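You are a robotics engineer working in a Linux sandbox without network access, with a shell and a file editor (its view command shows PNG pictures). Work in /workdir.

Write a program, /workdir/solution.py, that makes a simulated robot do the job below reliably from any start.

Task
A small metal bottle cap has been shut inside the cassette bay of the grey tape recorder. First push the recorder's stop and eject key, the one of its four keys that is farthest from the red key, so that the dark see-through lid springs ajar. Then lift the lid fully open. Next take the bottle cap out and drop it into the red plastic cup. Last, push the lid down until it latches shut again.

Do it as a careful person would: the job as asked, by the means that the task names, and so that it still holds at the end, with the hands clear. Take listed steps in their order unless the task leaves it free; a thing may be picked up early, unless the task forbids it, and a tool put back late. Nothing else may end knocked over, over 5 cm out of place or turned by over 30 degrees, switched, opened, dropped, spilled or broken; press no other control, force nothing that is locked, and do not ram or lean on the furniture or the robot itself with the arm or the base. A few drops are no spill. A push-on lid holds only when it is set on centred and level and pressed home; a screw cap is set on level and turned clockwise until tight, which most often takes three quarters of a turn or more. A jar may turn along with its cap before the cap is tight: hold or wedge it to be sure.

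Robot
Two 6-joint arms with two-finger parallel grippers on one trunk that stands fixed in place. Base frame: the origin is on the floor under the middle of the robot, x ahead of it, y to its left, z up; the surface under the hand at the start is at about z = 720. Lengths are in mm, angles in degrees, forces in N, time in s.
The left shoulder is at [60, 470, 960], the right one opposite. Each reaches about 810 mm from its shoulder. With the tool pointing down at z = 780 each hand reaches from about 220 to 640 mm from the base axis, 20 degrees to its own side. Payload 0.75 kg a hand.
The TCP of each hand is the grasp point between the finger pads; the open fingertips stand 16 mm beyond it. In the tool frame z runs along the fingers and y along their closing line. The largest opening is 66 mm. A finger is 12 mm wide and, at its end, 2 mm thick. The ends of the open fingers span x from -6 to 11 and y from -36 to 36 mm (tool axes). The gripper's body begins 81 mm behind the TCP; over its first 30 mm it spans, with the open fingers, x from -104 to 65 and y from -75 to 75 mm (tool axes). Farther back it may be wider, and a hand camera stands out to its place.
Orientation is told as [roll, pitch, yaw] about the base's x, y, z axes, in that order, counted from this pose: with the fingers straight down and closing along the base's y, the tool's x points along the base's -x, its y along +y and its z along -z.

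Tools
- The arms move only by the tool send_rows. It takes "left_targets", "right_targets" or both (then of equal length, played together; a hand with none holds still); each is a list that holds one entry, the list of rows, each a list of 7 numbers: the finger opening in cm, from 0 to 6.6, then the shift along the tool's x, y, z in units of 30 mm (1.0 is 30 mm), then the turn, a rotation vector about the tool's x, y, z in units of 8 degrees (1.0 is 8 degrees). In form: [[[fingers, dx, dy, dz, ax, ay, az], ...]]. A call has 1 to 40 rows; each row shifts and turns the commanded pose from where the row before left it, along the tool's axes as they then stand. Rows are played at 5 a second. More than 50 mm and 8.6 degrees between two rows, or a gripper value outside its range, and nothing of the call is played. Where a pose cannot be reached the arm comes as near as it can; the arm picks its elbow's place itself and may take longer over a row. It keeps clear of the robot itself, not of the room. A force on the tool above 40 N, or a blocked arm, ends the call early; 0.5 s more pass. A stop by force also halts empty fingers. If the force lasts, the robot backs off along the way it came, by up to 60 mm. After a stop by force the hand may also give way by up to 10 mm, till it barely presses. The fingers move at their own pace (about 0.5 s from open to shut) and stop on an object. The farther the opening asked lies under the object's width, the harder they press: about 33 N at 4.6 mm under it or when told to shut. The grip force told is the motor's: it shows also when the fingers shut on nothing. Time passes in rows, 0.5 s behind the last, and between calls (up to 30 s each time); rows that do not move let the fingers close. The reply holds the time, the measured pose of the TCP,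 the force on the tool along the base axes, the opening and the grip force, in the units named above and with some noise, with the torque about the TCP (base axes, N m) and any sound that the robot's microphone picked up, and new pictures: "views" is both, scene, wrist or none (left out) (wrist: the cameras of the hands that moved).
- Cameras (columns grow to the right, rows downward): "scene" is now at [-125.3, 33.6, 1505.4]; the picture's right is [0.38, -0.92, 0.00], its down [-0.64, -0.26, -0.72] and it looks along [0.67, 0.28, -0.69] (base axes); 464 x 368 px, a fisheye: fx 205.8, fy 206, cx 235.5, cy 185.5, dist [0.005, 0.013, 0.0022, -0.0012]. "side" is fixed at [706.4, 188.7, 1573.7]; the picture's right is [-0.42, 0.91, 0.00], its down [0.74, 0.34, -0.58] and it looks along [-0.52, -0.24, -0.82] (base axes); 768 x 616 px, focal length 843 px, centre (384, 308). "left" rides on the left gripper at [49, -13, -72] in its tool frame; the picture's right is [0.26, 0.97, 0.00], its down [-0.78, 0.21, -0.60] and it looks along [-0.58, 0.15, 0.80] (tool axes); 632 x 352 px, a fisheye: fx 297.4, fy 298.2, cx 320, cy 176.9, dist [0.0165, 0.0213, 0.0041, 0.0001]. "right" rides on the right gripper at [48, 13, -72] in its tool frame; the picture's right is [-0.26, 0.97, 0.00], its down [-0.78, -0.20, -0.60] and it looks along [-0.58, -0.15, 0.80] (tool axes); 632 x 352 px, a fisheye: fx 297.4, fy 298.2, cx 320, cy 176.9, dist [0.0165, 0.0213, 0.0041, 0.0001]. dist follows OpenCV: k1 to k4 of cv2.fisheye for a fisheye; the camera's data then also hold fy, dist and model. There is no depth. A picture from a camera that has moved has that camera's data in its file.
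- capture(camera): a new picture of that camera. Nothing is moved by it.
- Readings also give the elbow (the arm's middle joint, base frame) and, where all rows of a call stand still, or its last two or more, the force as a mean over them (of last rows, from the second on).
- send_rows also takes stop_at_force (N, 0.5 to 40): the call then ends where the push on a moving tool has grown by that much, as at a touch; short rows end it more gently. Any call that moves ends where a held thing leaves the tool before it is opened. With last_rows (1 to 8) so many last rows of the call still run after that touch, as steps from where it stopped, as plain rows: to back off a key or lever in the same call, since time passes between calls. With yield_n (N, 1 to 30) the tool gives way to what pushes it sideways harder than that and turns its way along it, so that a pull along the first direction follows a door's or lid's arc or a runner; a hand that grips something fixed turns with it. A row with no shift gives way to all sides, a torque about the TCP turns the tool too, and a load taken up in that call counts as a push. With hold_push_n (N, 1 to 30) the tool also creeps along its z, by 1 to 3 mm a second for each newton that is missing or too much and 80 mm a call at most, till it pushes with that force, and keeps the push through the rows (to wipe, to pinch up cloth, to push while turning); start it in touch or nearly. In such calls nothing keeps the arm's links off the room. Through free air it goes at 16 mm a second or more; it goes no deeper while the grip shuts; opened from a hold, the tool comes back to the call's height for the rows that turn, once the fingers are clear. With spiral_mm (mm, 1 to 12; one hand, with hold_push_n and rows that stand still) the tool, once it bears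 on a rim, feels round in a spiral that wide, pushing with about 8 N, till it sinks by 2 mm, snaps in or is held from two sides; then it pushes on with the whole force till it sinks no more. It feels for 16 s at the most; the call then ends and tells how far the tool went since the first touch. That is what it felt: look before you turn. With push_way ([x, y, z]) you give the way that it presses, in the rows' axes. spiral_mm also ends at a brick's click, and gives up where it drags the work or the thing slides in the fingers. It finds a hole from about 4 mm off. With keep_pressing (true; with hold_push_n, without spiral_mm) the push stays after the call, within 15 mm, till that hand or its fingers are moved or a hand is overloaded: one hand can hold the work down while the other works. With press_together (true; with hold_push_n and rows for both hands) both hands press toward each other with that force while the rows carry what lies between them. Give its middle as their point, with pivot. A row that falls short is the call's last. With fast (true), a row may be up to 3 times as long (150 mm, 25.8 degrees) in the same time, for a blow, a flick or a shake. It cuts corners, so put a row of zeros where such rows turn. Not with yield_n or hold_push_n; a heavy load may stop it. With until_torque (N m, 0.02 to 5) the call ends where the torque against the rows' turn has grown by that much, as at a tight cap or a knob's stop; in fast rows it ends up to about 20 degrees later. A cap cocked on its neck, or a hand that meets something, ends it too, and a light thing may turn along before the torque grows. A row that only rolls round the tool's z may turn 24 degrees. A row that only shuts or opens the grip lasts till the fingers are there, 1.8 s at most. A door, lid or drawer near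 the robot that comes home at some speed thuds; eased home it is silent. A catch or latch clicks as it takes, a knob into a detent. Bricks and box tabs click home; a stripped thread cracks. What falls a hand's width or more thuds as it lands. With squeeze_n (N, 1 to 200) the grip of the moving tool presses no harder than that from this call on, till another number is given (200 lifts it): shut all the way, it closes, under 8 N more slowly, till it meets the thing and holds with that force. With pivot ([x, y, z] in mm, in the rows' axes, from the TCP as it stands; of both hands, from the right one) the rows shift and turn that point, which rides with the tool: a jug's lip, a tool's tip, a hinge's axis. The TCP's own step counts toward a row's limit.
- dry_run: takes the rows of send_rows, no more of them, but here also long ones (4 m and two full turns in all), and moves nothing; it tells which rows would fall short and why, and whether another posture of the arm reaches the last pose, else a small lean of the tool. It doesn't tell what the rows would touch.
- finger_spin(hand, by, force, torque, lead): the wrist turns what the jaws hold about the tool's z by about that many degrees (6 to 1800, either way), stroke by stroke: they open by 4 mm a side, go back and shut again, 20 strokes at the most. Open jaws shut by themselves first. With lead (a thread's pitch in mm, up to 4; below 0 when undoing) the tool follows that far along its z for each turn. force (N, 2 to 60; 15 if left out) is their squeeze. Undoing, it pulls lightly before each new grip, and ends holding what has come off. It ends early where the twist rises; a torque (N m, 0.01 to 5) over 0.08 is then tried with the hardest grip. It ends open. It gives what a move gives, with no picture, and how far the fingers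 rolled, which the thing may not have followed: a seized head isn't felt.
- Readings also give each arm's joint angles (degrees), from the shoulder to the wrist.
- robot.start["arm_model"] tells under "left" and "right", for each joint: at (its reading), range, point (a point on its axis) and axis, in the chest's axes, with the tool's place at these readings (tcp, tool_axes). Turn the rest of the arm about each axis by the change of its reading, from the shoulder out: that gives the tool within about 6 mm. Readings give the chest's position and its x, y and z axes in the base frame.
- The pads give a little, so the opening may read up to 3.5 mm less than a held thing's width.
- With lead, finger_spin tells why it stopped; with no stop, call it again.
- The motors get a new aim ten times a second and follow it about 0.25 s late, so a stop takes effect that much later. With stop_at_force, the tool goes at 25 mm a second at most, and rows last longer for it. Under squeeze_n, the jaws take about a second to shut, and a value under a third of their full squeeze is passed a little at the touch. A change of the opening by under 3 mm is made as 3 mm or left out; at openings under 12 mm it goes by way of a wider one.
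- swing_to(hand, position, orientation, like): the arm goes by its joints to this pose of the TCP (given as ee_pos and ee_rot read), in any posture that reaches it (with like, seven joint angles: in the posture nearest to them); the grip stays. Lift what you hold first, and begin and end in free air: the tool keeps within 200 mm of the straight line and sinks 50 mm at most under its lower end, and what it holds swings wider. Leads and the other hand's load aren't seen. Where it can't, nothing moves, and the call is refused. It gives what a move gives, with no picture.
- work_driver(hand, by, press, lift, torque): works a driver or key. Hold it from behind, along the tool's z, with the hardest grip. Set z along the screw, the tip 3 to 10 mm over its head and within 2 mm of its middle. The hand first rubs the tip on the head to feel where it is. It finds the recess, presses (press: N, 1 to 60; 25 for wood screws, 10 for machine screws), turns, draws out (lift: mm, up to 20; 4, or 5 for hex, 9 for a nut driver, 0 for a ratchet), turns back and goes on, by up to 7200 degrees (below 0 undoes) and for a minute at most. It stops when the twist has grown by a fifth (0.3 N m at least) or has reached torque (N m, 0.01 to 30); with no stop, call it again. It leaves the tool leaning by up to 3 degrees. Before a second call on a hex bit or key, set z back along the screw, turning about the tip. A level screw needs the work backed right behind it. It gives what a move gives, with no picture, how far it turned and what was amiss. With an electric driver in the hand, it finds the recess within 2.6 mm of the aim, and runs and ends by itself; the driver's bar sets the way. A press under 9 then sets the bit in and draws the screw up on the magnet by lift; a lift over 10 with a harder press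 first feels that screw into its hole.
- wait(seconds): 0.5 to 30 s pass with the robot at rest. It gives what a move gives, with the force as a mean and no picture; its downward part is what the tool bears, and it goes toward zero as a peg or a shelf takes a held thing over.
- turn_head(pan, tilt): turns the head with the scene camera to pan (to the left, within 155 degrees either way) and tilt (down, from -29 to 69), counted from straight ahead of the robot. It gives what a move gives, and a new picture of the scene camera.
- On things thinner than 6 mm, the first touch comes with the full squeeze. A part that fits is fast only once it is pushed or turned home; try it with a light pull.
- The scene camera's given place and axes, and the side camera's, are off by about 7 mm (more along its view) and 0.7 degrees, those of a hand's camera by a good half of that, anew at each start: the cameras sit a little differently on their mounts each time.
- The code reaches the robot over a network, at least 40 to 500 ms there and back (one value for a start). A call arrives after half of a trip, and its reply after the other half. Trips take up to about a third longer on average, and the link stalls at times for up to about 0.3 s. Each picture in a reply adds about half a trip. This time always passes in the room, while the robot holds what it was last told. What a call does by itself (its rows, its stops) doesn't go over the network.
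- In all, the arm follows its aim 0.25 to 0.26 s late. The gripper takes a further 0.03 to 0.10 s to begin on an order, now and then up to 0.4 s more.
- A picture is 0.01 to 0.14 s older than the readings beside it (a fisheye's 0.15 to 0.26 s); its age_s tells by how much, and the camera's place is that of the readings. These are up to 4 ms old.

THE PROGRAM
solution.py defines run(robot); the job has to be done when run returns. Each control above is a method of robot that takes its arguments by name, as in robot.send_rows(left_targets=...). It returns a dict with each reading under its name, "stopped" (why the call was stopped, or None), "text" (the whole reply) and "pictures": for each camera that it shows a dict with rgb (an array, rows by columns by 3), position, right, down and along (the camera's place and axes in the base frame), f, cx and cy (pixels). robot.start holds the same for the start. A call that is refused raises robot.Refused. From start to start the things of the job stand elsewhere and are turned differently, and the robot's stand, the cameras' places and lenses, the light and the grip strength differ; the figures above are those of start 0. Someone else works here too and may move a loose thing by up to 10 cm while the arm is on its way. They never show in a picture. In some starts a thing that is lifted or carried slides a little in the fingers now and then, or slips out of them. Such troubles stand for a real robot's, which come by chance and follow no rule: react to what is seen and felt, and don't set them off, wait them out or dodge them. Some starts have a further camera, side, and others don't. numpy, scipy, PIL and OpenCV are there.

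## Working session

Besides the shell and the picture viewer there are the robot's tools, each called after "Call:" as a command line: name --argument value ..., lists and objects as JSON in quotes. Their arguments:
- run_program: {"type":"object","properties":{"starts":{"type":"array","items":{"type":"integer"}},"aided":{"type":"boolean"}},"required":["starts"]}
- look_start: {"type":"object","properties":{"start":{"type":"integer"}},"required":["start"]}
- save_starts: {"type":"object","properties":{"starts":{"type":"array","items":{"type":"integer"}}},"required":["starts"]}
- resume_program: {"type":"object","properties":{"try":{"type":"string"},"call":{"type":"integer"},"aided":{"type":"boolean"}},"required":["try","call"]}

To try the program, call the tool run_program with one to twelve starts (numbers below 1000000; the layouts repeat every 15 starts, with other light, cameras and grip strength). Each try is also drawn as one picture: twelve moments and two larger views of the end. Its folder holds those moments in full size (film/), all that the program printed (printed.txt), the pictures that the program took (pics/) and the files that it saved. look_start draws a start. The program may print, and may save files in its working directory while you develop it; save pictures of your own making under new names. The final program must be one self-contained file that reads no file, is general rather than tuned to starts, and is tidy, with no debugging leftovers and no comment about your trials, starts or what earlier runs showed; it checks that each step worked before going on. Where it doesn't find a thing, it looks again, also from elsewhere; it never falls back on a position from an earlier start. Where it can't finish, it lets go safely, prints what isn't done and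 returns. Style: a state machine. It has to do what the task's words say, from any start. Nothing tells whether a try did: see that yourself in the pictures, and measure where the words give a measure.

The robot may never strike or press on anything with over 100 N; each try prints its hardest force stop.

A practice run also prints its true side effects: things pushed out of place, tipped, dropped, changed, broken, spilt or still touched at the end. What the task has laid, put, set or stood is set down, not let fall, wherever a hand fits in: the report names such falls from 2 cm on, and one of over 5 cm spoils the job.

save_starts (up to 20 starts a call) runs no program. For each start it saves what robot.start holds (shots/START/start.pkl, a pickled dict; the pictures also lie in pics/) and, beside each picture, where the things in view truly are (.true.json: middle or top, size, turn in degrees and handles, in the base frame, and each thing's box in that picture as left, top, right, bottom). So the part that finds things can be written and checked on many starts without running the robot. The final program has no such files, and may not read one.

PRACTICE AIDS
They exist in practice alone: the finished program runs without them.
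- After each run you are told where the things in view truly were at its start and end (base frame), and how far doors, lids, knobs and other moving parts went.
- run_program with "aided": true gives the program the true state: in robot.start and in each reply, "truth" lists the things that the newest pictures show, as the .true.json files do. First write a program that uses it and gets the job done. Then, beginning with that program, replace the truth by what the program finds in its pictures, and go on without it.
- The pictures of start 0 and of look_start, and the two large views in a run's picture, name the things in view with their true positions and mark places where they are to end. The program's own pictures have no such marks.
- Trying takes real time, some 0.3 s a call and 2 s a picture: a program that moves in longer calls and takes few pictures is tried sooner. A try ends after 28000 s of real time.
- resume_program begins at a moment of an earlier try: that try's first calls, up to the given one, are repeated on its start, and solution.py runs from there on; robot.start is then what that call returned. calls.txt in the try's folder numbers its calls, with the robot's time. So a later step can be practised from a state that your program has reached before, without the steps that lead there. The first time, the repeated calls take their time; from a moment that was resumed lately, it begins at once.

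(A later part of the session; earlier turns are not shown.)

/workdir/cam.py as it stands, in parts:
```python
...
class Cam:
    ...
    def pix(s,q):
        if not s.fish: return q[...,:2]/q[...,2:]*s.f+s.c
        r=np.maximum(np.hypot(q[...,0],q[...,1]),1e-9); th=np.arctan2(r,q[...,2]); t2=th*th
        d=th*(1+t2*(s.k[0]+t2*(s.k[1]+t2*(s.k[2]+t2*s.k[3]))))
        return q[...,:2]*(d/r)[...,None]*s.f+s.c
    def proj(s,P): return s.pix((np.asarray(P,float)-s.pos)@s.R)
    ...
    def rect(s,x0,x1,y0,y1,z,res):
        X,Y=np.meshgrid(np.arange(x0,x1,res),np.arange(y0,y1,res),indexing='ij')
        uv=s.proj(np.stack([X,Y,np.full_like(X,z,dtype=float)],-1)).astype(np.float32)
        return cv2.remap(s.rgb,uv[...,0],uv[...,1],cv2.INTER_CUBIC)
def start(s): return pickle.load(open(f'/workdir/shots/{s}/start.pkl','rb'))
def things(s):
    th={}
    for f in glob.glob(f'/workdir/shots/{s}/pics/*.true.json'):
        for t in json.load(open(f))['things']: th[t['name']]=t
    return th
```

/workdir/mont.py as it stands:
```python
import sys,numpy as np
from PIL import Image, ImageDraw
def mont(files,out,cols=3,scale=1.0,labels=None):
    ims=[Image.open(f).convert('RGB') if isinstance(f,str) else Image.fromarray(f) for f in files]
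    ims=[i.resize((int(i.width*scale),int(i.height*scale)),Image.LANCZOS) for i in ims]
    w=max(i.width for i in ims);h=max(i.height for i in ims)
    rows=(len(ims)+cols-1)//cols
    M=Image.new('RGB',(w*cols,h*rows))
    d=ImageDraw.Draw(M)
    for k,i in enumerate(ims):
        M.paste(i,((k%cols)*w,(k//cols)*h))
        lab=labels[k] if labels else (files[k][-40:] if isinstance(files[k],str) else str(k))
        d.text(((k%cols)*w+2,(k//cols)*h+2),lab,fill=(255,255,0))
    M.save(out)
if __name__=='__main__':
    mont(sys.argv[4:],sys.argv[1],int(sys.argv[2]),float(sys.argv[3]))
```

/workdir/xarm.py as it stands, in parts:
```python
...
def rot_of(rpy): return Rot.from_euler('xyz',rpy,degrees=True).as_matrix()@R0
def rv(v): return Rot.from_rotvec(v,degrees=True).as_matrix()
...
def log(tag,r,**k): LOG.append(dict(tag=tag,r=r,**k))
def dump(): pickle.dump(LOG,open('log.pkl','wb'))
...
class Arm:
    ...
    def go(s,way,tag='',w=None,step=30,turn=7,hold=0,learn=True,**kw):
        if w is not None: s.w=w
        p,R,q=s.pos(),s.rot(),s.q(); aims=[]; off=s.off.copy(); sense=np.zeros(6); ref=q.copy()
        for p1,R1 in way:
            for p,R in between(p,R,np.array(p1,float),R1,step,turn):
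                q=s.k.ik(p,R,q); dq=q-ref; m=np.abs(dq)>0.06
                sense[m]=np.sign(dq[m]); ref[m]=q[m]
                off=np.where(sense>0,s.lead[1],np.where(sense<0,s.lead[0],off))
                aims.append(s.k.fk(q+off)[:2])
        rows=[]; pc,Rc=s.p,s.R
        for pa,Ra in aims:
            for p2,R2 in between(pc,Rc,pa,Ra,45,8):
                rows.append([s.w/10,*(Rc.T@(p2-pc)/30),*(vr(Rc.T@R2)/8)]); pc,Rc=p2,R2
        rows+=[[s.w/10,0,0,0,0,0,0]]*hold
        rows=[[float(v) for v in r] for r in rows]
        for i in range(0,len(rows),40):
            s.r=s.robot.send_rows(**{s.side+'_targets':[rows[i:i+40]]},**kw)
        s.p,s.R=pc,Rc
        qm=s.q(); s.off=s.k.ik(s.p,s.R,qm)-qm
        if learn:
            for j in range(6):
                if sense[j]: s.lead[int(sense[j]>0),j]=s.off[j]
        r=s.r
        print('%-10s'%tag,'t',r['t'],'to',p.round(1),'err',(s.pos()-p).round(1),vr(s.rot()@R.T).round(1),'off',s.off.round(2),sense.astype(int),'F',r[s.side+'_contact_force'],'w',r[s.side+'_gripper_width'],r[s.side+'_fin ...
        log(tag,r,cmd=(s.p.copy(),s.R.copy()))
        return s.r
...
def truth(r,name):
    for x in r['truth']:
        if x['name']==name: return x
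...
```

View /workdir/v/a.png

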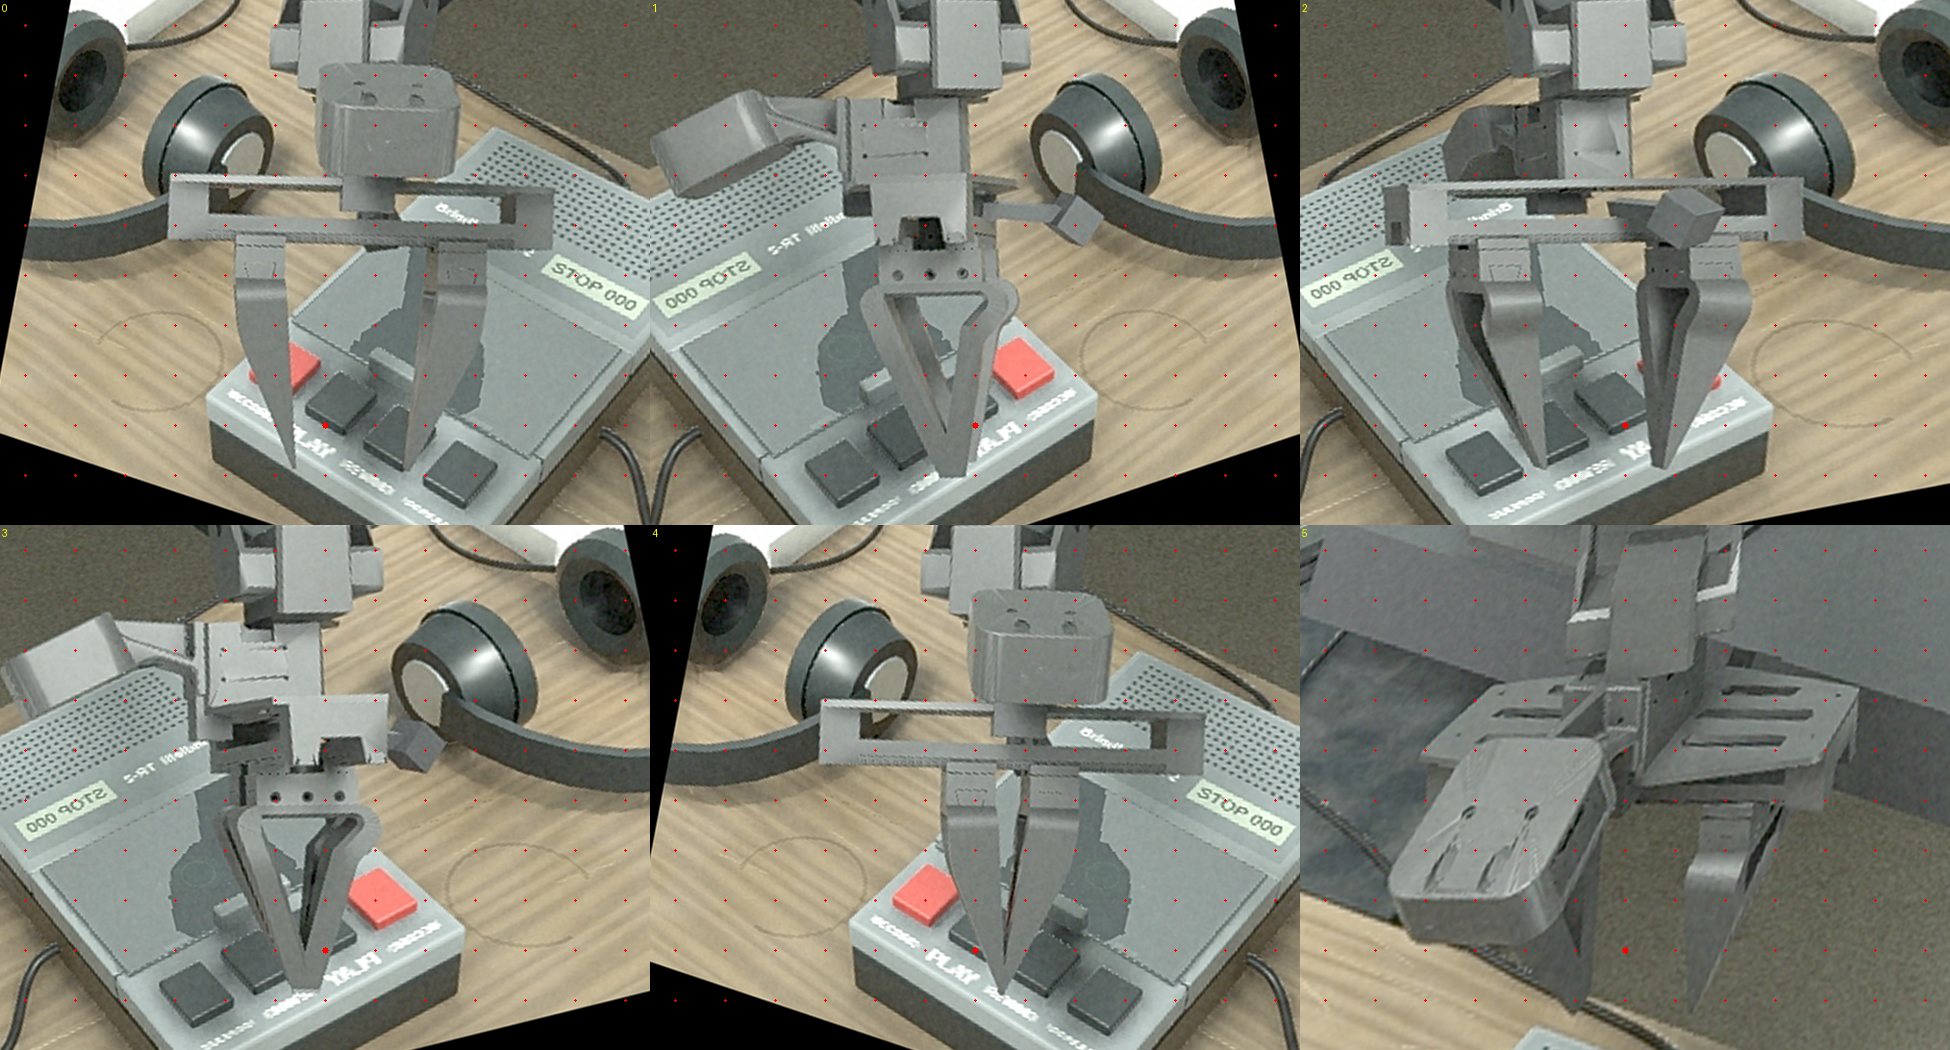

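```bash
cd /workdir; cat > fit.py <<'E'
import numpy as np, cv2
from cam import Cam
from xarm import rv,vr,rot_of
def edge_planes(rgb):
    a=np.log(rgb.astype(np.float32)+25)
    l=a.mean(2); ch=np.dstack([l,1.5*(a[...,0]-a[...,2]),1.5*(a[...,1]-(a[...,0]+a[...,2])/2)])
    ch=cv2.GaussianBlur(ch,(0,0),0.8)
    return np.dstack([cv2.Sobel(ch,cv2.CV_32F,1,0)/8,cv2.Sobel(ch,cv2.CV_32F,0,1)/8])
def samp(G,uv):
    sh=uv.shape[:-1]; m=uv.reshape(sh[0],-1,2).astype(np.float32)
    return cv2.remap(G,m[...,0],m[...,1],cv2.INTER_LINEAR).reshape(sh+(G.shape[2],))
def profile(G,uv,n,s):
    g=samp(G,uv[:,None]+n[:,None]*s[None,:,None])
    a=g[...,:3]*n[:,None,0:1]+g[...,3:]*n[:,None,1:2]
    b=g[...,:3]*n[:,None,1:2]-g[...,3:]*n[:,None,0:1]
    return np.maximum(np.linalg.norm(a,axis=-1)-1.0*np.linalg.norm(b,axis=-1),0)
PAR=dict(L=125,W=75,split=-18,kx0=78,kx1=106,kw=12,kh=9,lid0=0,lid1=85,lidw=70,lidn0=-1,lidn1=2,tab0=81,tab1=87,tabw=20,tabn=16,dx0=-60.5,dx1=-44,dy0=8,dy1=63,bx0=-22,bx1=60,bw=67)
def lidT(th):
    return rv([0,-th,0]),np.array([-20.,0,2])
def boxes(P,th):
    I=(np.eye(3),np.zeros(3)); B=[]
    B.append(('case',I,[-P['L'],-P['W'],P['split']],[P['L'],P['W'],0]))
    for y in(-51,-17,17,51): B.append(('key',I,[P['kx0'],y-P['kw'],0],[P['kx1'],y+P['kw'],P['kh']]))
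    B.append(('lid',lidT(th),[P['lid0'],-P['lidw'],P['lidn0']],[P['lid1'],P['lidw'],P['lidn1']]))
    B.append(('tab',lidT(th),[P['tab0'],-P['tabw'],P['lidn1']],[P['tab1'],P['tabw'],P['tabn']]))
    B.append(('flat',I,[P['dx0'],P['dy0'],0],[P['dx1'],P['dy1'],0]))
    B.append(('flat',I,[P['bx0'],-P['bw'],0],[P['bx1'],P['bw'],0]))
    return B
def points(P,th):
    X=[];D=[];own=[]
    for bi,(name,(R,t),lo,hi) in enumerate(boxes(P,th)):
        lo0,hi0=boxes(PAR0,th)[bi][2:]
        for ax in range(3):
            ln=hi0[ax]-lo0[ax]
            if ln<12: continue
            n=int(max(2,(ln-4)/(3 if name in('key','tab') else 5)))
            for a in(0,1):
                for b in(0,1):
                    u,v=[k for k in range(3) if k!=ax]
                    if name=='flat' and v==2 and b==0: continue
                    p=np.zeros((n,3)); p[:,ax]=np.linspace(lo[ax]+2.5,hi[ax]-2.5,n); p[:,u]=(lo,hi)[a][u]; p[:,v]=(lo,hi)[b][v]
                    X.append(p@R.T+t); D.append(np.tile(R[:,ax],(n,1))); own+=[bi]*n
    return np.vstack(X),np.vstack(D),np.array(own)
PAR0=dict(PAR)
def visible(X,eye,B):
    ok=np.ones(len(X),bool)
    for name,(R,t),lo,hi in B:
        if name=='flat': continue
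        lo=np.array(lo)+.3;hi=np.array(hi)-.3
        o=(X-t)@R; d=(eye-t)@R-o; d[np.abs(d)<1e-9]=1e-9
        t0=(lo-o)/d;t1=(hi-o)/d
        a=np.minimum(t0,t1).max(1);b=np.maximum(t0,t1).min(1)
        ok&=~((a<b)&(b>0)&(a<1))
    return ok
def finger_mask(C,p,R,w,grow=22):
    m=np.zeros(C.rgb.shape[:2],np.uint8)
    for s in(-1,1):
        V=np.array([[x*h,s*(w/2+t),z] for z,h,tt in((16,6,2),(-15,18,11),(-45,33,21),(-60,30,21),(-74,20,21)) for x in(-1,1) for t in(0,tt)])
        cv2.fillConvexPoly(m,cv2.convexHull(C.proj(p+V@R.T).astype(np.int32)),1)
    return cv2.dilate(m,cv2.getStructuringElement(cv2.MORPH_ELLIPSE,(2*grow+1,)*2))>0
class View:
    def __init__(s,pic,c,th,state=None,side='right'):
        s.C=Cam(pic); s.G=edge_planes(s.C.rgb); s.c=np.array(c,float); s.th=th; s.x=np.zeros(7); s.state=state
        s.mask=np.zeros(s.C.rgb.shape[:2],bool); s.piv=s.C.pos
        if state is not None:
            s.piv=np.array(state[side+'_ee_pos']); s.Rt=rot_of(state[side+'_ee_rot'])
            s.mask=finger_mask(s.C,s.piv,s.Rt,state[side+'_gripper_width'],12)
    def pose(s,x):
        Q=rv(x[3:6]); return s.piv+x[:3]+Q@(s.C.pos-s.piv)-s.c,Q@s.C.R
    def uv(s,X,x):
        e,R=s.pose(x); return s.C.pix((X-e)@R)
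    def setup(s,P):
        X,D,own=points(P,s.th+s.x[6]); uv=s.uv(X,s.x); h,w=s.mask.shape
        ok=visible(X,s.pose(s.x)[0],boxes(P,s.th+s.x[6]))&(uv[:,0]>3)&(uv[:,0]<w-4)&(uv[:,1]>3)&(uv[:,1]<h-4)
        ok[ok]=~s.mask[uv[ok,1].astype(int),uv[ok,0].astype(int)]
        t=s.uv(X+D,s.x)-uv; t/=np.linalg.norm(t,axis=1)[:,None]
        s.ok=ok; s.n=np.c_[-t[:,1],t[:,0]][ok]; return X[ok],uv[ok]
    def match(s,P,sig):
        X,uv=s.setup(P); S=np.arange(-2.5*sig,2.5*sig+.01,.25)
        e=profile(s.G,uv,s.n,S); pk=np.zeros_like(e,bool); pk[:,1:-1]=(e[:,1:-1]>=e[:,:-2])&(e[:,1:-1]>e[:,2:])
        sc=pk*e/(e+.04)*np.exp(-.5*(S/sig)**2); k=sc.argmax(1)
        s.w=sc.max(1); s.target=uv+s.n*S[k][:,None]
    def res(s,P,x):
        X=points(P,s.th+x[6])[0][s.ok]; return ((s.uv(X,x)-s.target)*s.n).sum(1)
    def coarse(s,P,r=30):
        X,uv=s.setup(P); g=np.arange(-r,r+1,1.5); sh=np.stack(np.meshgrid(g,g),-1).reshape(-1,2)
        G=samp(s.G,uv[:,None]+sh[None]); n=s.n
        a=np.linalg.norm(G[...,:3]*n[:,None,0:1]+G[...,3:]*n[:,None,1:2],axis=-1); b=np.linalg.norm(G[...,:3]*n[:,None,1:2]-G[...,3:]*n[:,None,0:1],axis=-1)
        e=np.maximum(a-2*b,0); sc=(e/(e+.03)).mean(0).reshape(len(g),-1); sc=cv2.GaussianBlur(sc,(0,0),1.2)
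        d=sh[sc.argmax()]
        J=np.stack([(s.uv(X,s.x+np.eye(7)[k]*.1)-uv).ravel()/.1 for k in range(6)],1)
        s.x[:6]+=np.linalg.solve(J.T@J/len(X)+np.diag(1/np.array([5,5,5,3,3,3.])**2)*2,J.T@np.tile(d,len(X))/len(X))
    def refine(s,P,sigs=(6,5,4,3,3,2,2,1.5,1.5,1,1),thsig=1e-3):
        pr=1/np.array([8,8,8,4,4,4,thsig])**2
        for sig in sigs:
            s.match(P,sig); r=s.res(P,s.x); J=np.stack([(s.res(P,s.x+np.eye(7)[k]*.01)-r)/.01 for k in range(7)],1)
            W=s.w/sig**2*.3
            s.x-=np.linalg.solve(J.T@(J*W[:,None])+np.diag(pr),J.T@(W*r)+pr*s.x)
        return s.w.mean()
    def draw(s,P,k=2):
        im=cv2.resize(s.C.rgb,None,fx=k,fy=k,interpolation=cv2.INTER_CUBIC); X,uv=s.setup(P)
        for u in uv: cv2.circle(im,tuple(np.round((u+.5)*k-.5).astype(int)),1,(255,255,0),-1)
        return im
E
cat > t1.py <<'E'
import pickle
from fit import *
from xarm import truth
from mont import mont
np.set_printoptions(suppress=True,linewidth=200,precision=1)
def views(run):
    L=pickle.load(open(f'runs/{run}/log.pkl','rb')); c=np.array(truth(L[0]['r'],'tape recorder')['centre']);c[2]=772; st=L[0]['r']; th=0
    for e in L:
        r=e['r']
        if 'right_ee_pos' in r: st=r
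        if r.get('pictures') and 'right' in r['pictures']:
            t=truth(r,'cassette lid'); th=t['now'] if t else th
            yield View(r['pictures']['right'],c,th,st),e['tag']
if __name__=='__main__':
  V=[]
  for run in ('002_start0','003_start1','005_start3'):
    ims=[]
    for v,tag in views(run):
        v.coarse(PAR); q=v.refine(PAR); print(run,'%-9s'%tag,v.th,v.piv,v.state['right_ee_rot'],v.x[:6],'%.2f'%q,len(v.w)); ims.append(v.draw(PAR,1)); V.append(v)
    mont(ims,f'v/{run}.png',3)
  pickle.dump(V,open('views.pkl','wb'))
E
python3 t1.py
```

```text
002_start0 start     -0.0 [ 346.  -234.5 1066.2] [-0.3, 0.5, 0.1] [ 6.  -2.2  1.3  0.8 -0.2  1.5] 0.50 347
002_start0 above     -0.0 [ 494.2 -130.   973.6] [8.7, -11.7, -1.1] [-3.4  3.8  3.2 -0.3 -1.4  1.5] 0.58 293
002_start0 shut      -0.0 [ 497.9 -129.   973. ] [8.6, -12.3, -1.1] [-3.5  3.   2.8 -0.1 -1.3  2.1] 0.54 285
002_start0 half      -0.0 [ 497.9 -129.1  972.7] [8.6, -12.2, -1.1] [-2.3  3.7  3.3 -0.2 -1.1  1.4] 0.57 285
002_start0 lower     -0.0 [ 501.6 -127.6  898.9] [9.0, -12.4, -1.1] [-3.3  4.2  3.6 -0.4 -1.3  1.4] 0.56 305
002_start0 lower2    -0.0 [ 512.2 -126.2  848.8] [12.0, -16.5, -1.8] [-4.7  4.6  3.3 -0.6 -1.2  1.2] 0.51 287
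002_start0 overkey   -0.0 [530.6 -80.7 843.7] [14.7, -20.1, -2.5] [-4.7  4.3  3.4 -0.3 -1.1  1.5] 0.51 279
002_start0 overkey2  -0.0 [534.4 -77.3 823. ] [15.2, -20.6, -2.6] [-4.8  4.7  3.4 -0.4 -0.9  1.4] 0.47 252
002_start0 end       -0.0 [531.4 -79.1 813.6] [14.5, -20.0, -2.4] [-5.5  4.5  3.2 -0.2 -1.3  1.5] 0.44 194
003_start1 start     -0.0 [ 375.5 -287.3 1078.9] [-0.3, 0.5, 0.1] [ 7.6  1.3 -1.4 -1.9 -3.2  1.9] 0.55 321
003_start1 s         -0.0 [ 426.9 -202.7 1004.3] [-0.1, 0.4, 0.0] [ 4.2  3.5 -3.5 -1.5 -3.1  2.8] 0.54 424
003_start1 s         -0.0 [ 466.3 -180.9  924.6] [-0.2, 0.3, -0.1] [ 0.7  5.4 -3.5 -1.9 -3.9  3. ] 0.59 393
003_start1 s         -0.0 [ 487.2 -179.5  865. ] [-0.2, 0.3, -0.1] [ 0.4  5.  -3.2 -1.7 -4.   3.3] 0.57 350
003_start1 s         -0.0 [ 470.5 -181.9  905.6] [0.0, 1.9, 34.5] [ 1.2  5.  -5.1 -1.8 -4.1  2.7] 0.54 371
003_start1 s         -0.0 [ 508.4 -199.3  878.1] [-5.7, -6.0, 80.3] [ 3.8  4.4  1.3 -0.8 -2.   2.2] 0.39 354
003_start1 s         -0.0 [ 532.  -180.4  858.5] [-0.2, -20.2, 35.2] [ 0.7  7.7 -0.1 -1.9 -3.4  3.5] 0.52 306
003_start1 overkey   -0.0 [ 576.3 -134.6  822.7] [0.1, -21.6, 34.7] [-1.1  5.7  0.3 -0.2 -3.7  2.5] 0.36 210
003_start1 d         -0.0 [ 579.4 -131.2  806.9] [0.0, -22.2, 34.8] [ 0.4  7.7  0.1 -0.3 -3.2  2.9] 0.38 199
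003_start1 d         -0.0 [ 579.4 -131.2  803.3] [0.0, -22.3, 34.8] [ 0.4  7.8 -0.1 -0.2 -2.9  2.8] 0.37 195
003_start1 d         -0.0 [ 579.4 -131.3  799.5] [0.0, -22.3, 34.8] [-1.1  8.1  0.4 -0.1 -3.6  3.6] 0.42 193
003_start1 d         -0.0 [ 579.5 -131.   796.6] [0.0, -22.4, 34.9] [-0.4  8.  -0.2 -0.3 -2.5  3.1] 0.36 191
003_start1 d         12.3 [ 579.5 -131.1  793.9] [-0.1, -22.4, 34.9] [-3.   8.5 -0.9 -1.6 -0.8  2.5] 0.33 122
003_start1 up        12.2 [ 572.3 -136.   819.3] [0.1, -19.6, 34.8] [ 0.3  7.9 -2.6 -1.5  0.1  1.7] 0.33 223
003_start1 s         12.2 [ 471.9 -179.8  908. ] [-0.9, 1.0, 0.1] [ 2.2  6.1 -5.7 -1.9 -4.4  3.3] 0.61 342
003_start1 s         12.2 [ 508.3 -199.5  878.2] [-5.8, -5.8, 80.1] [ 5.6  6.2  2.3 -0.6 -1.1  0.1] 0.34 322
003_start1 s         12.2 [ 548.4 -278.5  844.1] [-0.1, -29.6, 89.9] [-2.4 -0.1 -2.1 -4.7 -0.7  1.3] 0.31 417
005_start3 start     -0.0 [ 317.5 -157.2 1034.6] [-0.4, 0.3, 0.0] [-3.7  1.6  4.4 -0.2 -0.5  1.7] 0.53 472
005_start3 s         -0.0 [ 410.5 -149.5  975.7] [0.4, -0.2, 0.0] [-0.   2.1  4.8 -0.4  0.   1.6] 0.52 430
005_start3 overkey   -0.0 [577.7 -84.1 817.9] [0.3, -21.7, 49.7] [-0.3 -1.7  2.4 -0.5 -2.   0.6] 0.53 171
005_start3 overkey   -0.0 [577.8 -82.4 798.8] [-0.1, -21.9, 50.1] [ 0.2 -1.4  1.8 -1.2 -1.5  0.2] 0.47 176
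005_start3 press     12.2 [578.5 -81.7 794.1] [0.4, -22.7, 49.9] [-0.8 -1.8  2.2 -0.9 -1.1  1.2] 0.53 136
005_start3 t         12.2 [ 536.9 -132.4  844.7] [-0.7, -14.9, 0.1] [-2.7  0.4  3.1 -0.5 -0.7  1.6] 0.57 178
005_start3 t         12.2 [ 544.9 -129.1  823.1] [0.1, -15.0, 0.0] [-3.2 -0.1  2.8 -0.2 -0.7  1.7] 0.61 138
005_start3 t         12.2 [ 547.4 -129.1  813.8] [0.1, -15.0, 0.0] [-3.3  0.1  2.8 -0.3 -0.7  1.6] 0.62 122
005_start3 t         10.3 [ 549.6 -132.   811. ] [0.1, -15.0, -0.5] [-3.  -0.1  2.9 -0.4 -0.7  1.5] 0.66 79
005_start3 arc       22.7 [ 541.  -132.1  827.6] [0.0, -21.0, -0.1] [-4.5  0.7 -3.8 -2.9  3.2 -2.6] 0.51 58
005_start3 arc       40.5 [ 523.2 -132.5  847.4] [0.3, -27.4, -0.6] [-3.8 -3.3 -3.8 -0.7 -1.1  1.8] 0.53 46
005_start3 arc       54.9 [ 504.9 -132.5  859.5] [0.0, -34.4, -0.3] [ 1.  -1.8 -0.9 -1.3  0.8 -0.1] 0.61 43
005_start3 arc       69.8 [ 483.5 -132.9  867.4] [0.1, -41.4, -0.5] [-0.1 -1.  -1.3 -0.7  1.8 -0.6] 0.62 47
005_start3 arc       85.3 [ 459.7 -132.5  869.3] [0.0, -48.0, -0.5] [-4.5  3.5 -1.7 -2.5 -2.3 -2.8] 0.42 53
005_start3 arc       99.6 [ 437.9 -130.1  865.9] [-0.1, -54.1, 0.0] [-1.1 -3.9 -0.9  0.9  1.1 -1.1] 0.46 69
005_start3 t         98.7 [ 439.  -131.6  865.2] [0.2, -54.0, -0.4] [ 0.8  2.3 -0.2 -1.2  0.7 -4.2] 0.43 85
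005_start3 t         98.7 [ 418.1 -122.8  920.6] [-0.3, -53.5, 2.1] [-9.7 -0.4 -1.9 -0.  -1.6  0.9] 0.41 105
005_start3 t         98.7 [ 512.2 -149.   918.8] [0.7, -5.2, 79.6] [-0.2 -0.8  2.6  0.3 -1.1  0.7] 0.45 343
005_start3 t         98.7 [ 519.6 -150.7  882.2] [0.3, -4.9, 89.9] [ 0.8 -0.9  2.7  0.3 -1.2  0.6] 0.41 272
005_start3 t         98.7 [ 522.3 -151.3  904.5] [-0.2, 0.3, 130.1] [ 0.3 -0.   2.7  0.3 -1.6  1.4] 0.49 345
005_start3 t         98.7 [ 520.9 -279.9  967.3] [0.2, 0.0, 90.0] [ 1.9 -2.8  3.3  0.1 -0.8  1.6] 0.56 378
```

View /workdir/v/003_start1.png

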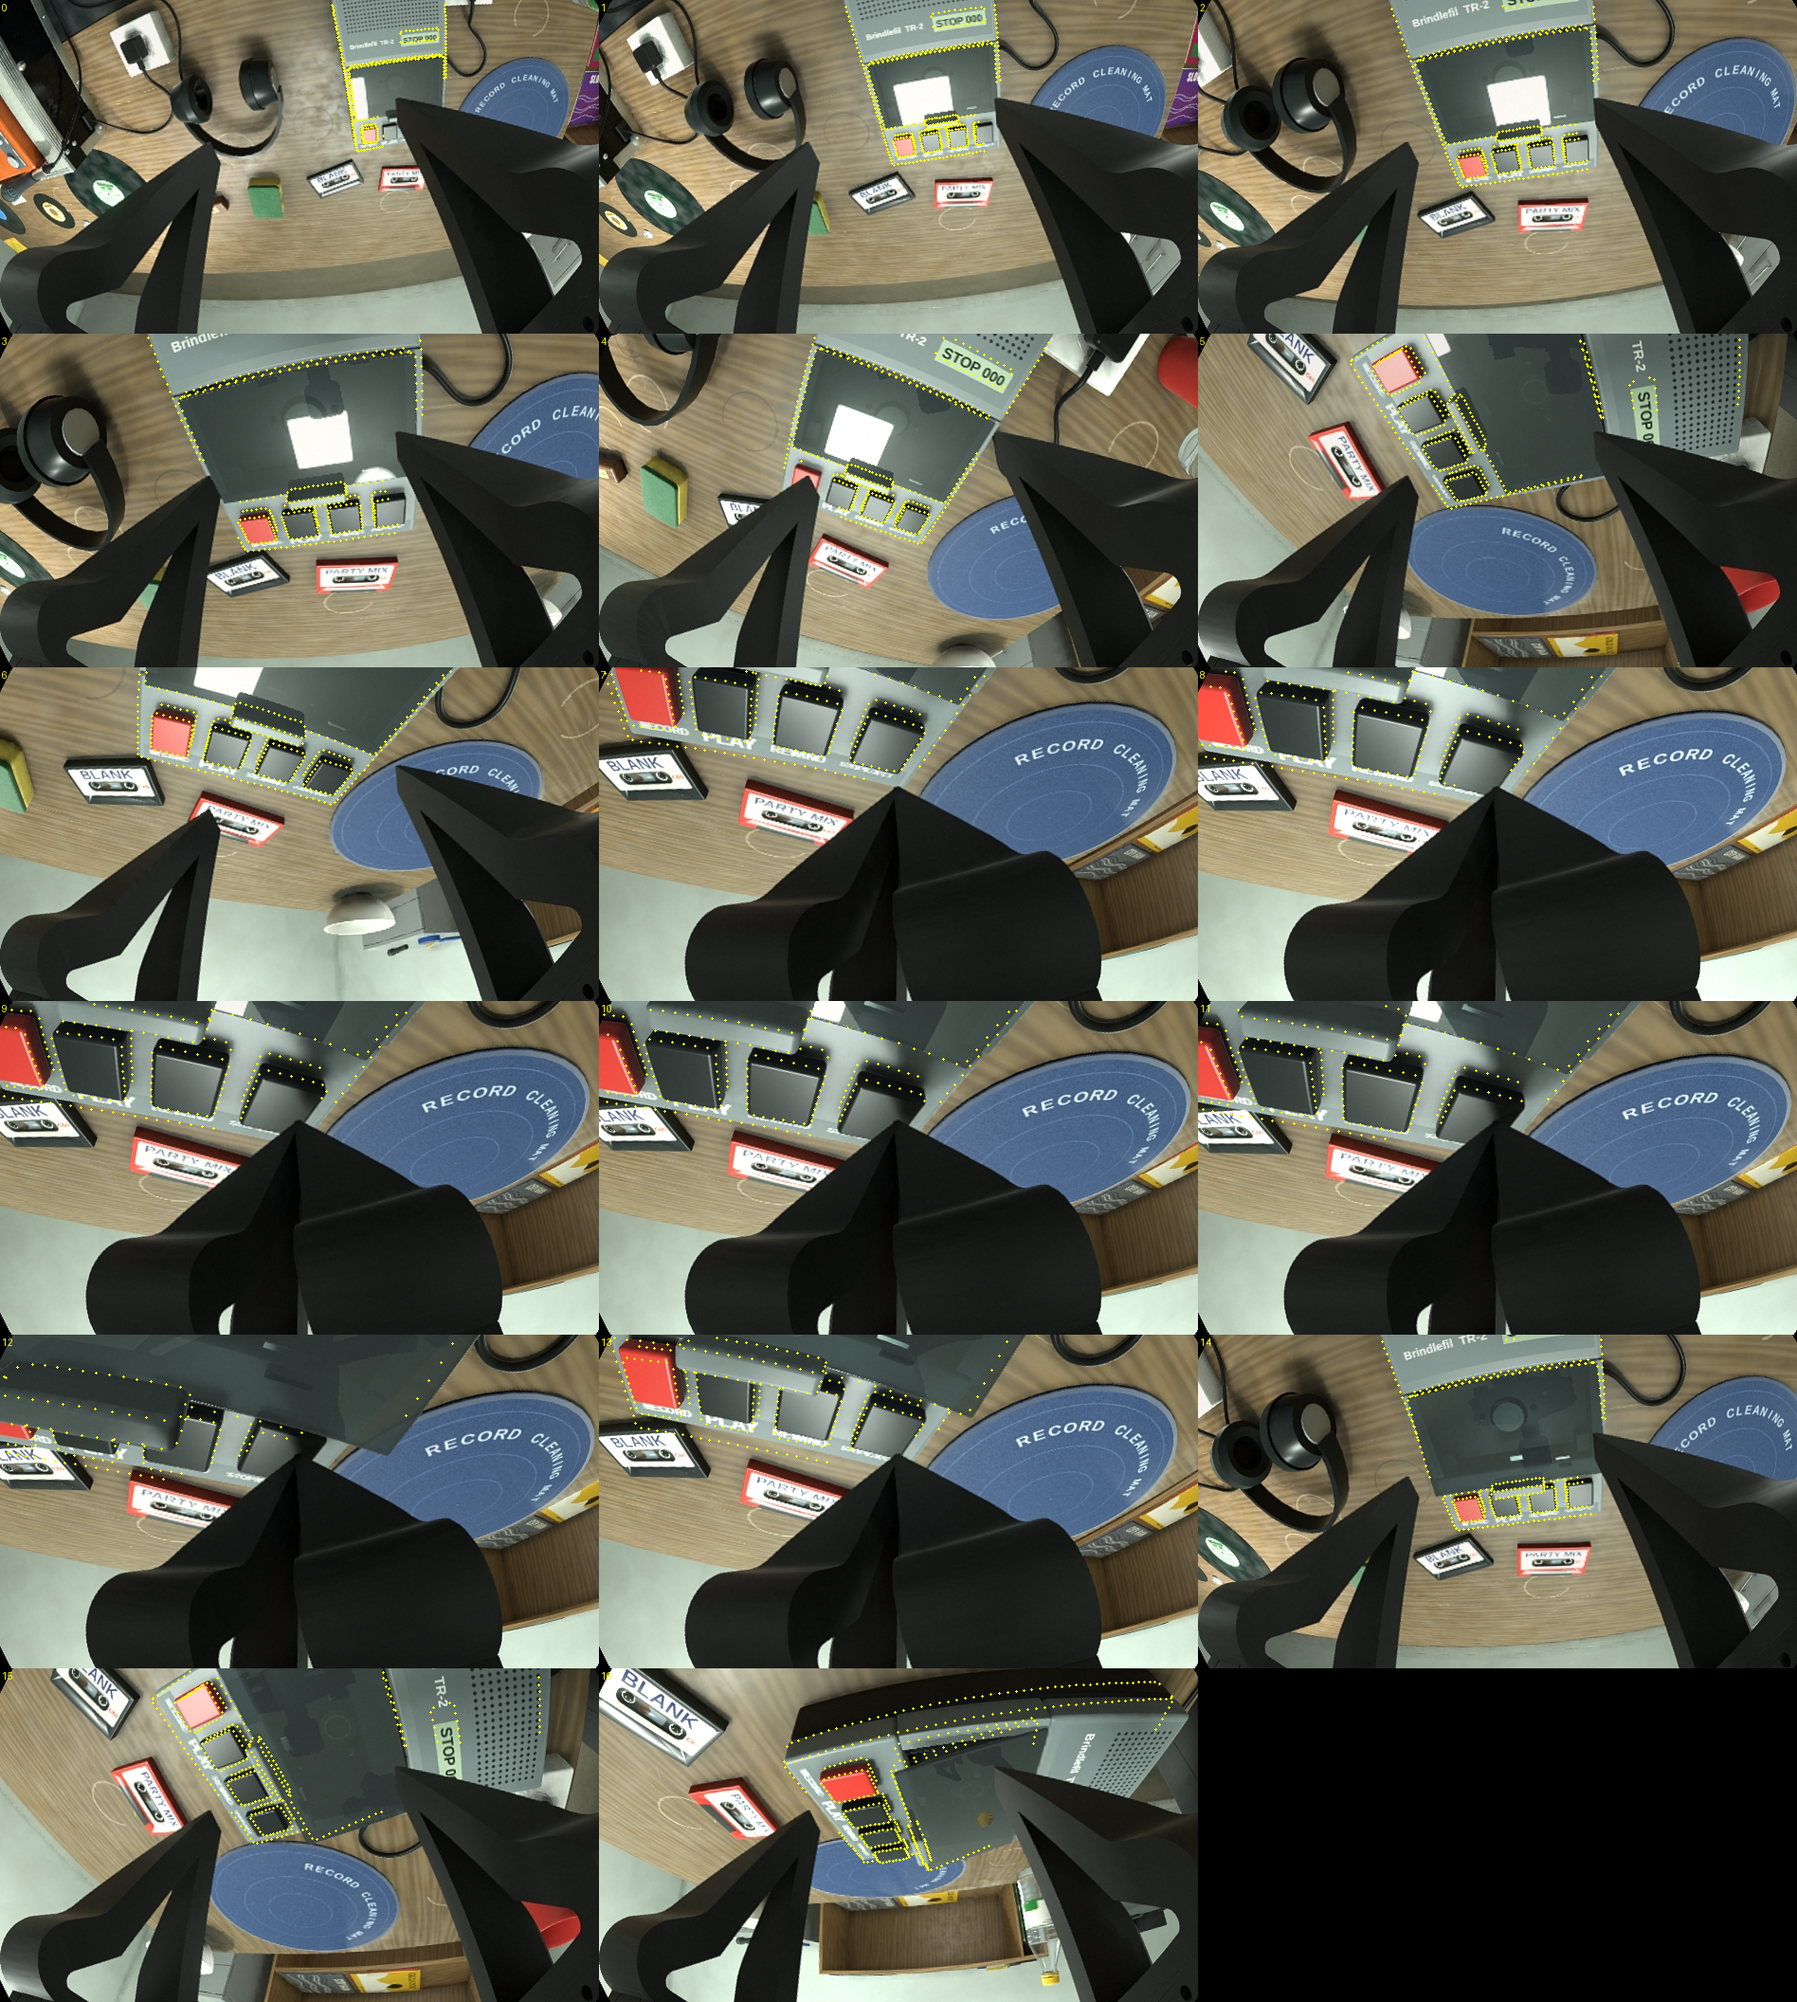

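```bash
cd /workdir; cat > t2.py <<'E'
import pickle,glob
from fit import *
from cam import start,things
from xarm import truth
from mont import mont
np.set_printoptions(suppress=True,linewidth=200,precision=1)
V=pickle.load(open('views.pkl','rb'))
V=[v for v in V if len(v.w)>130 and v.w.mean()>.4 and abs(v.state['right_ee_rot'][1])<30]
for s in range(20):
    c=np.array(things(s)['tape recorder']['centre']);c[2]=772
    v=View(start(s)['pictures']['side'],c,0); v.piv=c.copy(); v.coarse(PAR); v.refine(PAR); V.append(v)
L=pickle.load(open('runs/005_start3/log.pkl','rb'))
for e in L:
    if e['r'].get('pictures') and 'side' in e['r']['pictures'] and e['tag']!='start':
        v=View(e['r']['pictures']['side'],[490,-130,772],truth(e['r'],'cassette lid')['now']); v.piv=v.c.copy(); v.coarse(PAR); v.refine(PAR); V.append(v)
P=dict(PAR); keys=[k for k in P if k not in('kh',)]
for it,sig in enumerate((3,3,2,2,2,1.5,1.5,1.5,1,1)):
    H=np.diag([1/3.**2]*len(keys)); g=np.array([(P[k]-PAR[k])/9 for k in keys])
    for v in V:
        v.refine(P,(sig,sig)); v.match(P,sig); r=v.res(P,v.x); W=v.w*.3/sig**2
        A=np.stack([(v.res(P,v.x+np.eye(7)[k]*.01)-r)/.01 for k in range(6)],1)
        B=np.stack([(v.res({**P,k:P[k]+.01},v.x)-r)/.01 for k in keys],1)
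        Haa=np.linalg.inv(A.T@(A*W[:,None])+np.eye(6)/25); Hab=A.T@(B*W[:,None])
        H+=B.T@(B*W[:,None])-Hab.T@Haa@Hab; g+=B.T@(W*r)-Hab.T@Haa@(A.T@(W*r))
    H[0,0]+=1e4;H[1,1]+=1e2
    d=-np.linalg.solve(H,g)
    for k,x in zip(keys,d): P[k]+=x
    print(np.mean([v.w.mean() for v in V]).round(3),{k:round(float(x),1) for k,x in P.items()})
pickle.dump((P,V),open('views2.pkl','wb'))
E
time python3 t2.py
```

```text
0.736 {'L': 125.0, 'W': 75.0, 'split': -16.6, 'kx0': 78.3, 'kx1': 106.0, 'kw': 11.7, 'kh': 9.0, 'lid0': -0.8, 'lid1': 84.7, 'lidw': 70.4, 'lidn0': -0.5, 'lidn1': 1.4, 'tab0': 81.3, 'tab1': 87.5, 'tabw': 19.8, 'tabn': 14.7, 'dx0': -58.9, 'dx1': -43.2, 'dy0': 8.0, 'dy1': 63.8, 'bx0': -22.7, 'bx1': 58.7, 'bw': 64.4}
0.752 {'L': 125.0, 'W': 74.9, 'split': -16.5, 'kx0': 78.7, 'kx1': 105.9, 'kw': 11.6, 'kh': 9.0, 'lid0': -1.3, 'lid1': 84.7, 'lidw': 70.5, 'lidn0': -0.4, 'lidn1': 0.8, 'tab0': 81.3, 'tab1': 87.7, 'tabw': 19.8, 'tabn': 14.1, 'dx0': -58.7, 'dx1': -42.8, 'dy0': 8.1, 'dy1': 63.8, 'bx0': -22.7, 'bx1': 58.4, 'bw': 64.0}
0.725 {'L': 125.0, 'W': 74.8, 'split': -16.6, 'kx0': 79.0, 'kx1': 105.9, 'kw': 11.5, 'kh': 9.0, 'lid0': -1.7, 'lid1': 84.6, 'lidw': 70.5, 'lidn0': -0.3, 'lidn1': 0.4, 'tab0': 81.2, 'tab1': 87.8, 'tabw': 19.7, 'tabn': 13.7, 'dx0': -58.8, 'dx1': -42.6, 'dy0': 8.2, 'dy1': 63.8, 'bx0': -22.7, 'bx1': 58.4, 'bw': 63.7}
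0.733 {'L': 125.0, 'W': 74.8, 'split': -16.7, 'kx0': 79.4, 'kx1': 105.9, 'kw': 11.5, 'kh': 9.0, 'lid0': -1.9, 'lid1': 84.6, 'lidw': 70.5, 'lidn0': -0.4, 'lidn1': 0.1, 'tab0': 81.2, 'tab1': 87.8, 'tabw': 19.7, 'tabn': 13.5, 'dx0': -58.8, 'dx1': -42.3, 'dy0': 8.2, 'dy1': 63.8, 'bx0': -22.7, 'bx1': 58.5, 'bw': 63.6}
0.738 {'L': 125.0, 'W': 74.7, 'split': -16.7, 'kx0': 79.5, 'kx1': 105.8, 'kw': 11.4, 'kh': 9.0, 'lid0': -2.0, 'lid1': 84.7, 'lidw': 70.5, 'lidn0': -0.4, 'lidn1': -0.0, 'tab0': 81.2, 'tab1': 87.8, 'tabw': 19.7, 'tabn': 13.4, 'dx0': -58.7, 'dx1': -42.2, 'dy0': 8.1, 'dy1': 63.8, 'bx0': -22.5, 'bx1': 58.6, 'bw': 63.6}
0.71 {'L': 125.0, 'W': 74.7, 'split': -16.7, 'kx0': 79.6, 'kx1': 105.8, 'kw': 11.4, 'kh': 9.0, 'lid0': -2.0, 'lid1': 84.7, 'lidw': 70.5, 'lidn0': -0.4, 'lidn1': -0.1, 'tab0': 81.3, 'tab1': 87.9, 'tabw': 19.7, 'tabn': 13.3, 'dx0': -58.7, 'dx1': -42.1, 'dy0': 8.1, 'dy1': 63.8, 'bx0': -22.3, 'bx1': 58.7, 'bw': 63.5}
0.716 {'L': 125.0, 'W': 74.6, 'split': -16.7, 'kx0': 79.6, 'kx1': 105.7, 'kw': 11.3, 'kh': 9.0, 'lid0': -2.0, 'lid1': 84.8, 'lidw': 70.5, 'lidn0': -0.4, 'lidn1': -0.3, 'tab0': 81.0, 'tab1': 87.8, 'tabw': 19.6, 'tabn': 13.5, 'dx0': -58.7, 'dx1': -42.1, 'dy0': 8.0, 'dy1': 63.8, 'bx0': -22.2, 'bx1': 58.7, 'bw': 63.5}
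0.719 {'L': 125.0, 'W': 74.6, 'split': -16.7, 'kx0': 79.6, 'kx1': 105.7, 'kw': 11.3, 'kh': 9.0, 'lid0': -2.0, 'lid1': 84.8, 'lidw': 70.4, 'lidn0': -0.4, 'lidn1': -0.3, 'tab0': 81.0, 'tab1': 87.8, 'tabw': 19.6, 'tabn': 13.5, 'dx0': -58.7, 'dx1': -42.1, 'dy0': 8.0, 'dy1': 63.8, 'bx0': -22.2, 'bx1': 58.7, 'bw': 63.5}
0.661 {'L': 125.0, 'W': 74.6, 'split': -16.7, 'kx0': 79.6, 'kx1': 105.7, 'kw': 11.3, 'kh': 9.0, 'lid0': -2.0, 'lid1': 84.8, 'lidw': 70.4, 'lidn0': -0.4, 'lidn1': -0.3, 'tab0': 80.9, 'tab1': 87.9, 'tabw': 19.6, 'tabn': 13.5, 'dx0': -58.8, 'dx1': -42.1, 'dy0': 8.0, 'dy1': 63.7, 'bx0': -22.0, 'bx1': 58.7, 'bw': 63.5}
0.661 {'L': 125.0, 'W': 74.6, 'split': -16.7, 'kx0': 79.6, 'kx1': 105.7, 'kw': 11.2, 'kh': 9.0, 'lid0': -1.9, 'lid1': 84.8, 'lidw': 70.4, 'lidn0': -0.4, 'lidn1': -0.3, 'tab0': 80.9, 'tab1': 87.9, 'tabw': 19.5, 'tabn': 13.5, 'dx0': -58.9, 'dx1': -42.2, 'dy0': 8.0, 'dy1': 63.7, 'bx0': -21.9, 'bx1': 58.7, 'bw': 63.4}
real	0m40.734s
user	0m39.344s
sys	0m1.731s
```

```bash
cd /workdir; cat > t3.py <<'E'
import pickle
from fit import *
from mont import mont
P,V=pickle.load(open('views2.pkl','rb'))
for i,v in enumerate(V): print(i,v.th,v.piv.round(),round(v.w.mean(),2))
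op=[v for v in V if v.th>90 and v.state is not None]
ims=[]
for v in op[:4]:
    C=v.C; e,R=v.pose(v.x); 
    import copy; C2=copy.copy(C); C2.pos=e; C2.R=R
    for z in (-18,):
        im=C2.rect(-40,130,-85,85,z,0.25); im=(255*(im/255.)**.55).astype(np.uint8)
        for x in range(-40,130,10):
            for y in range(-80,85,10): cv2.circle(im,(int((y+85)*4),int((x+40)*4)),3 if x==0 and y==0 else 1,(255,0,0),-1)
        ims.append(im)
mont(ims,'v/a.png',2)
ims=[V[5].draw(P,3)[:660,250:1250],V[7].draw(P,3)[:660,100:1100],V[12].draw(P,3)[:660,450:1450],op[1].draw(P,3)[:660,400:1400]]
mont(ims,'v/b.png',2,.95)
E
python3 t3.py | head -30
```

```text
0 -0.0 [ 346. -234. 1066.] 0.62
1 -0.0 [ 494. -130.  974.] 0.68
2 -0.0 [ 498. -129.  973.] 0.69
3 -0.0 [ 498. -129.  973.] 0.68
4 -0.0 [ 502. -128.  899.] 0.66
5 -0.0 [ 512. -126.  849.] 0.66
6 -0.0 [531. -81. 844.] 0.69
7 -0.0 [534. -77. 823.] 0.68
8 -0.0 [531. -79. 814.] 0.64
9 -0.0 [ 376. -287. 1079.] 0.63
10 -0.0 [ 427. -203. 1004.] 0.63
11 -0.0 [ 466. -181.  925.] 0.68
12 -0.0 [ 487. -180.  865.] 0.67
13 -0.0 [ 470. -182.  906.] 0.68
14 -0.0 [ 532. -180.  858.] 0.7
15 -0.0 [ 579. -131.  800.] 0.55
16 12.2 [ 472. -180.  908.] 0.66
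17 -0.0 [ 318. -157. 1035.] 0.58
18 -0.0 [ 410. -150.  976.] 0.57
19 -0.0 [578. -84. 818.] 0.64
20 -0.0 [578. -82. 799.] 0.56
21 12.2 [578. -82. 794.] 0.55
22 12.2 [ 537. -132.  845.] 0.59
23 12.2 [ 545. -129.  823.] 0.63
24 98.7 [ 512. -149.  919.] 0.66
25 98.7 [ 520. -151.  882.] 0.69
26 98.7 [ 522. -151.  904.] 0.67
27 98.7 [ 521. -280.  967.] 0.66
28 0 [ 440. -130.  772.] 0.72
29 0 [ 490. -180.  772.] 0.7
```

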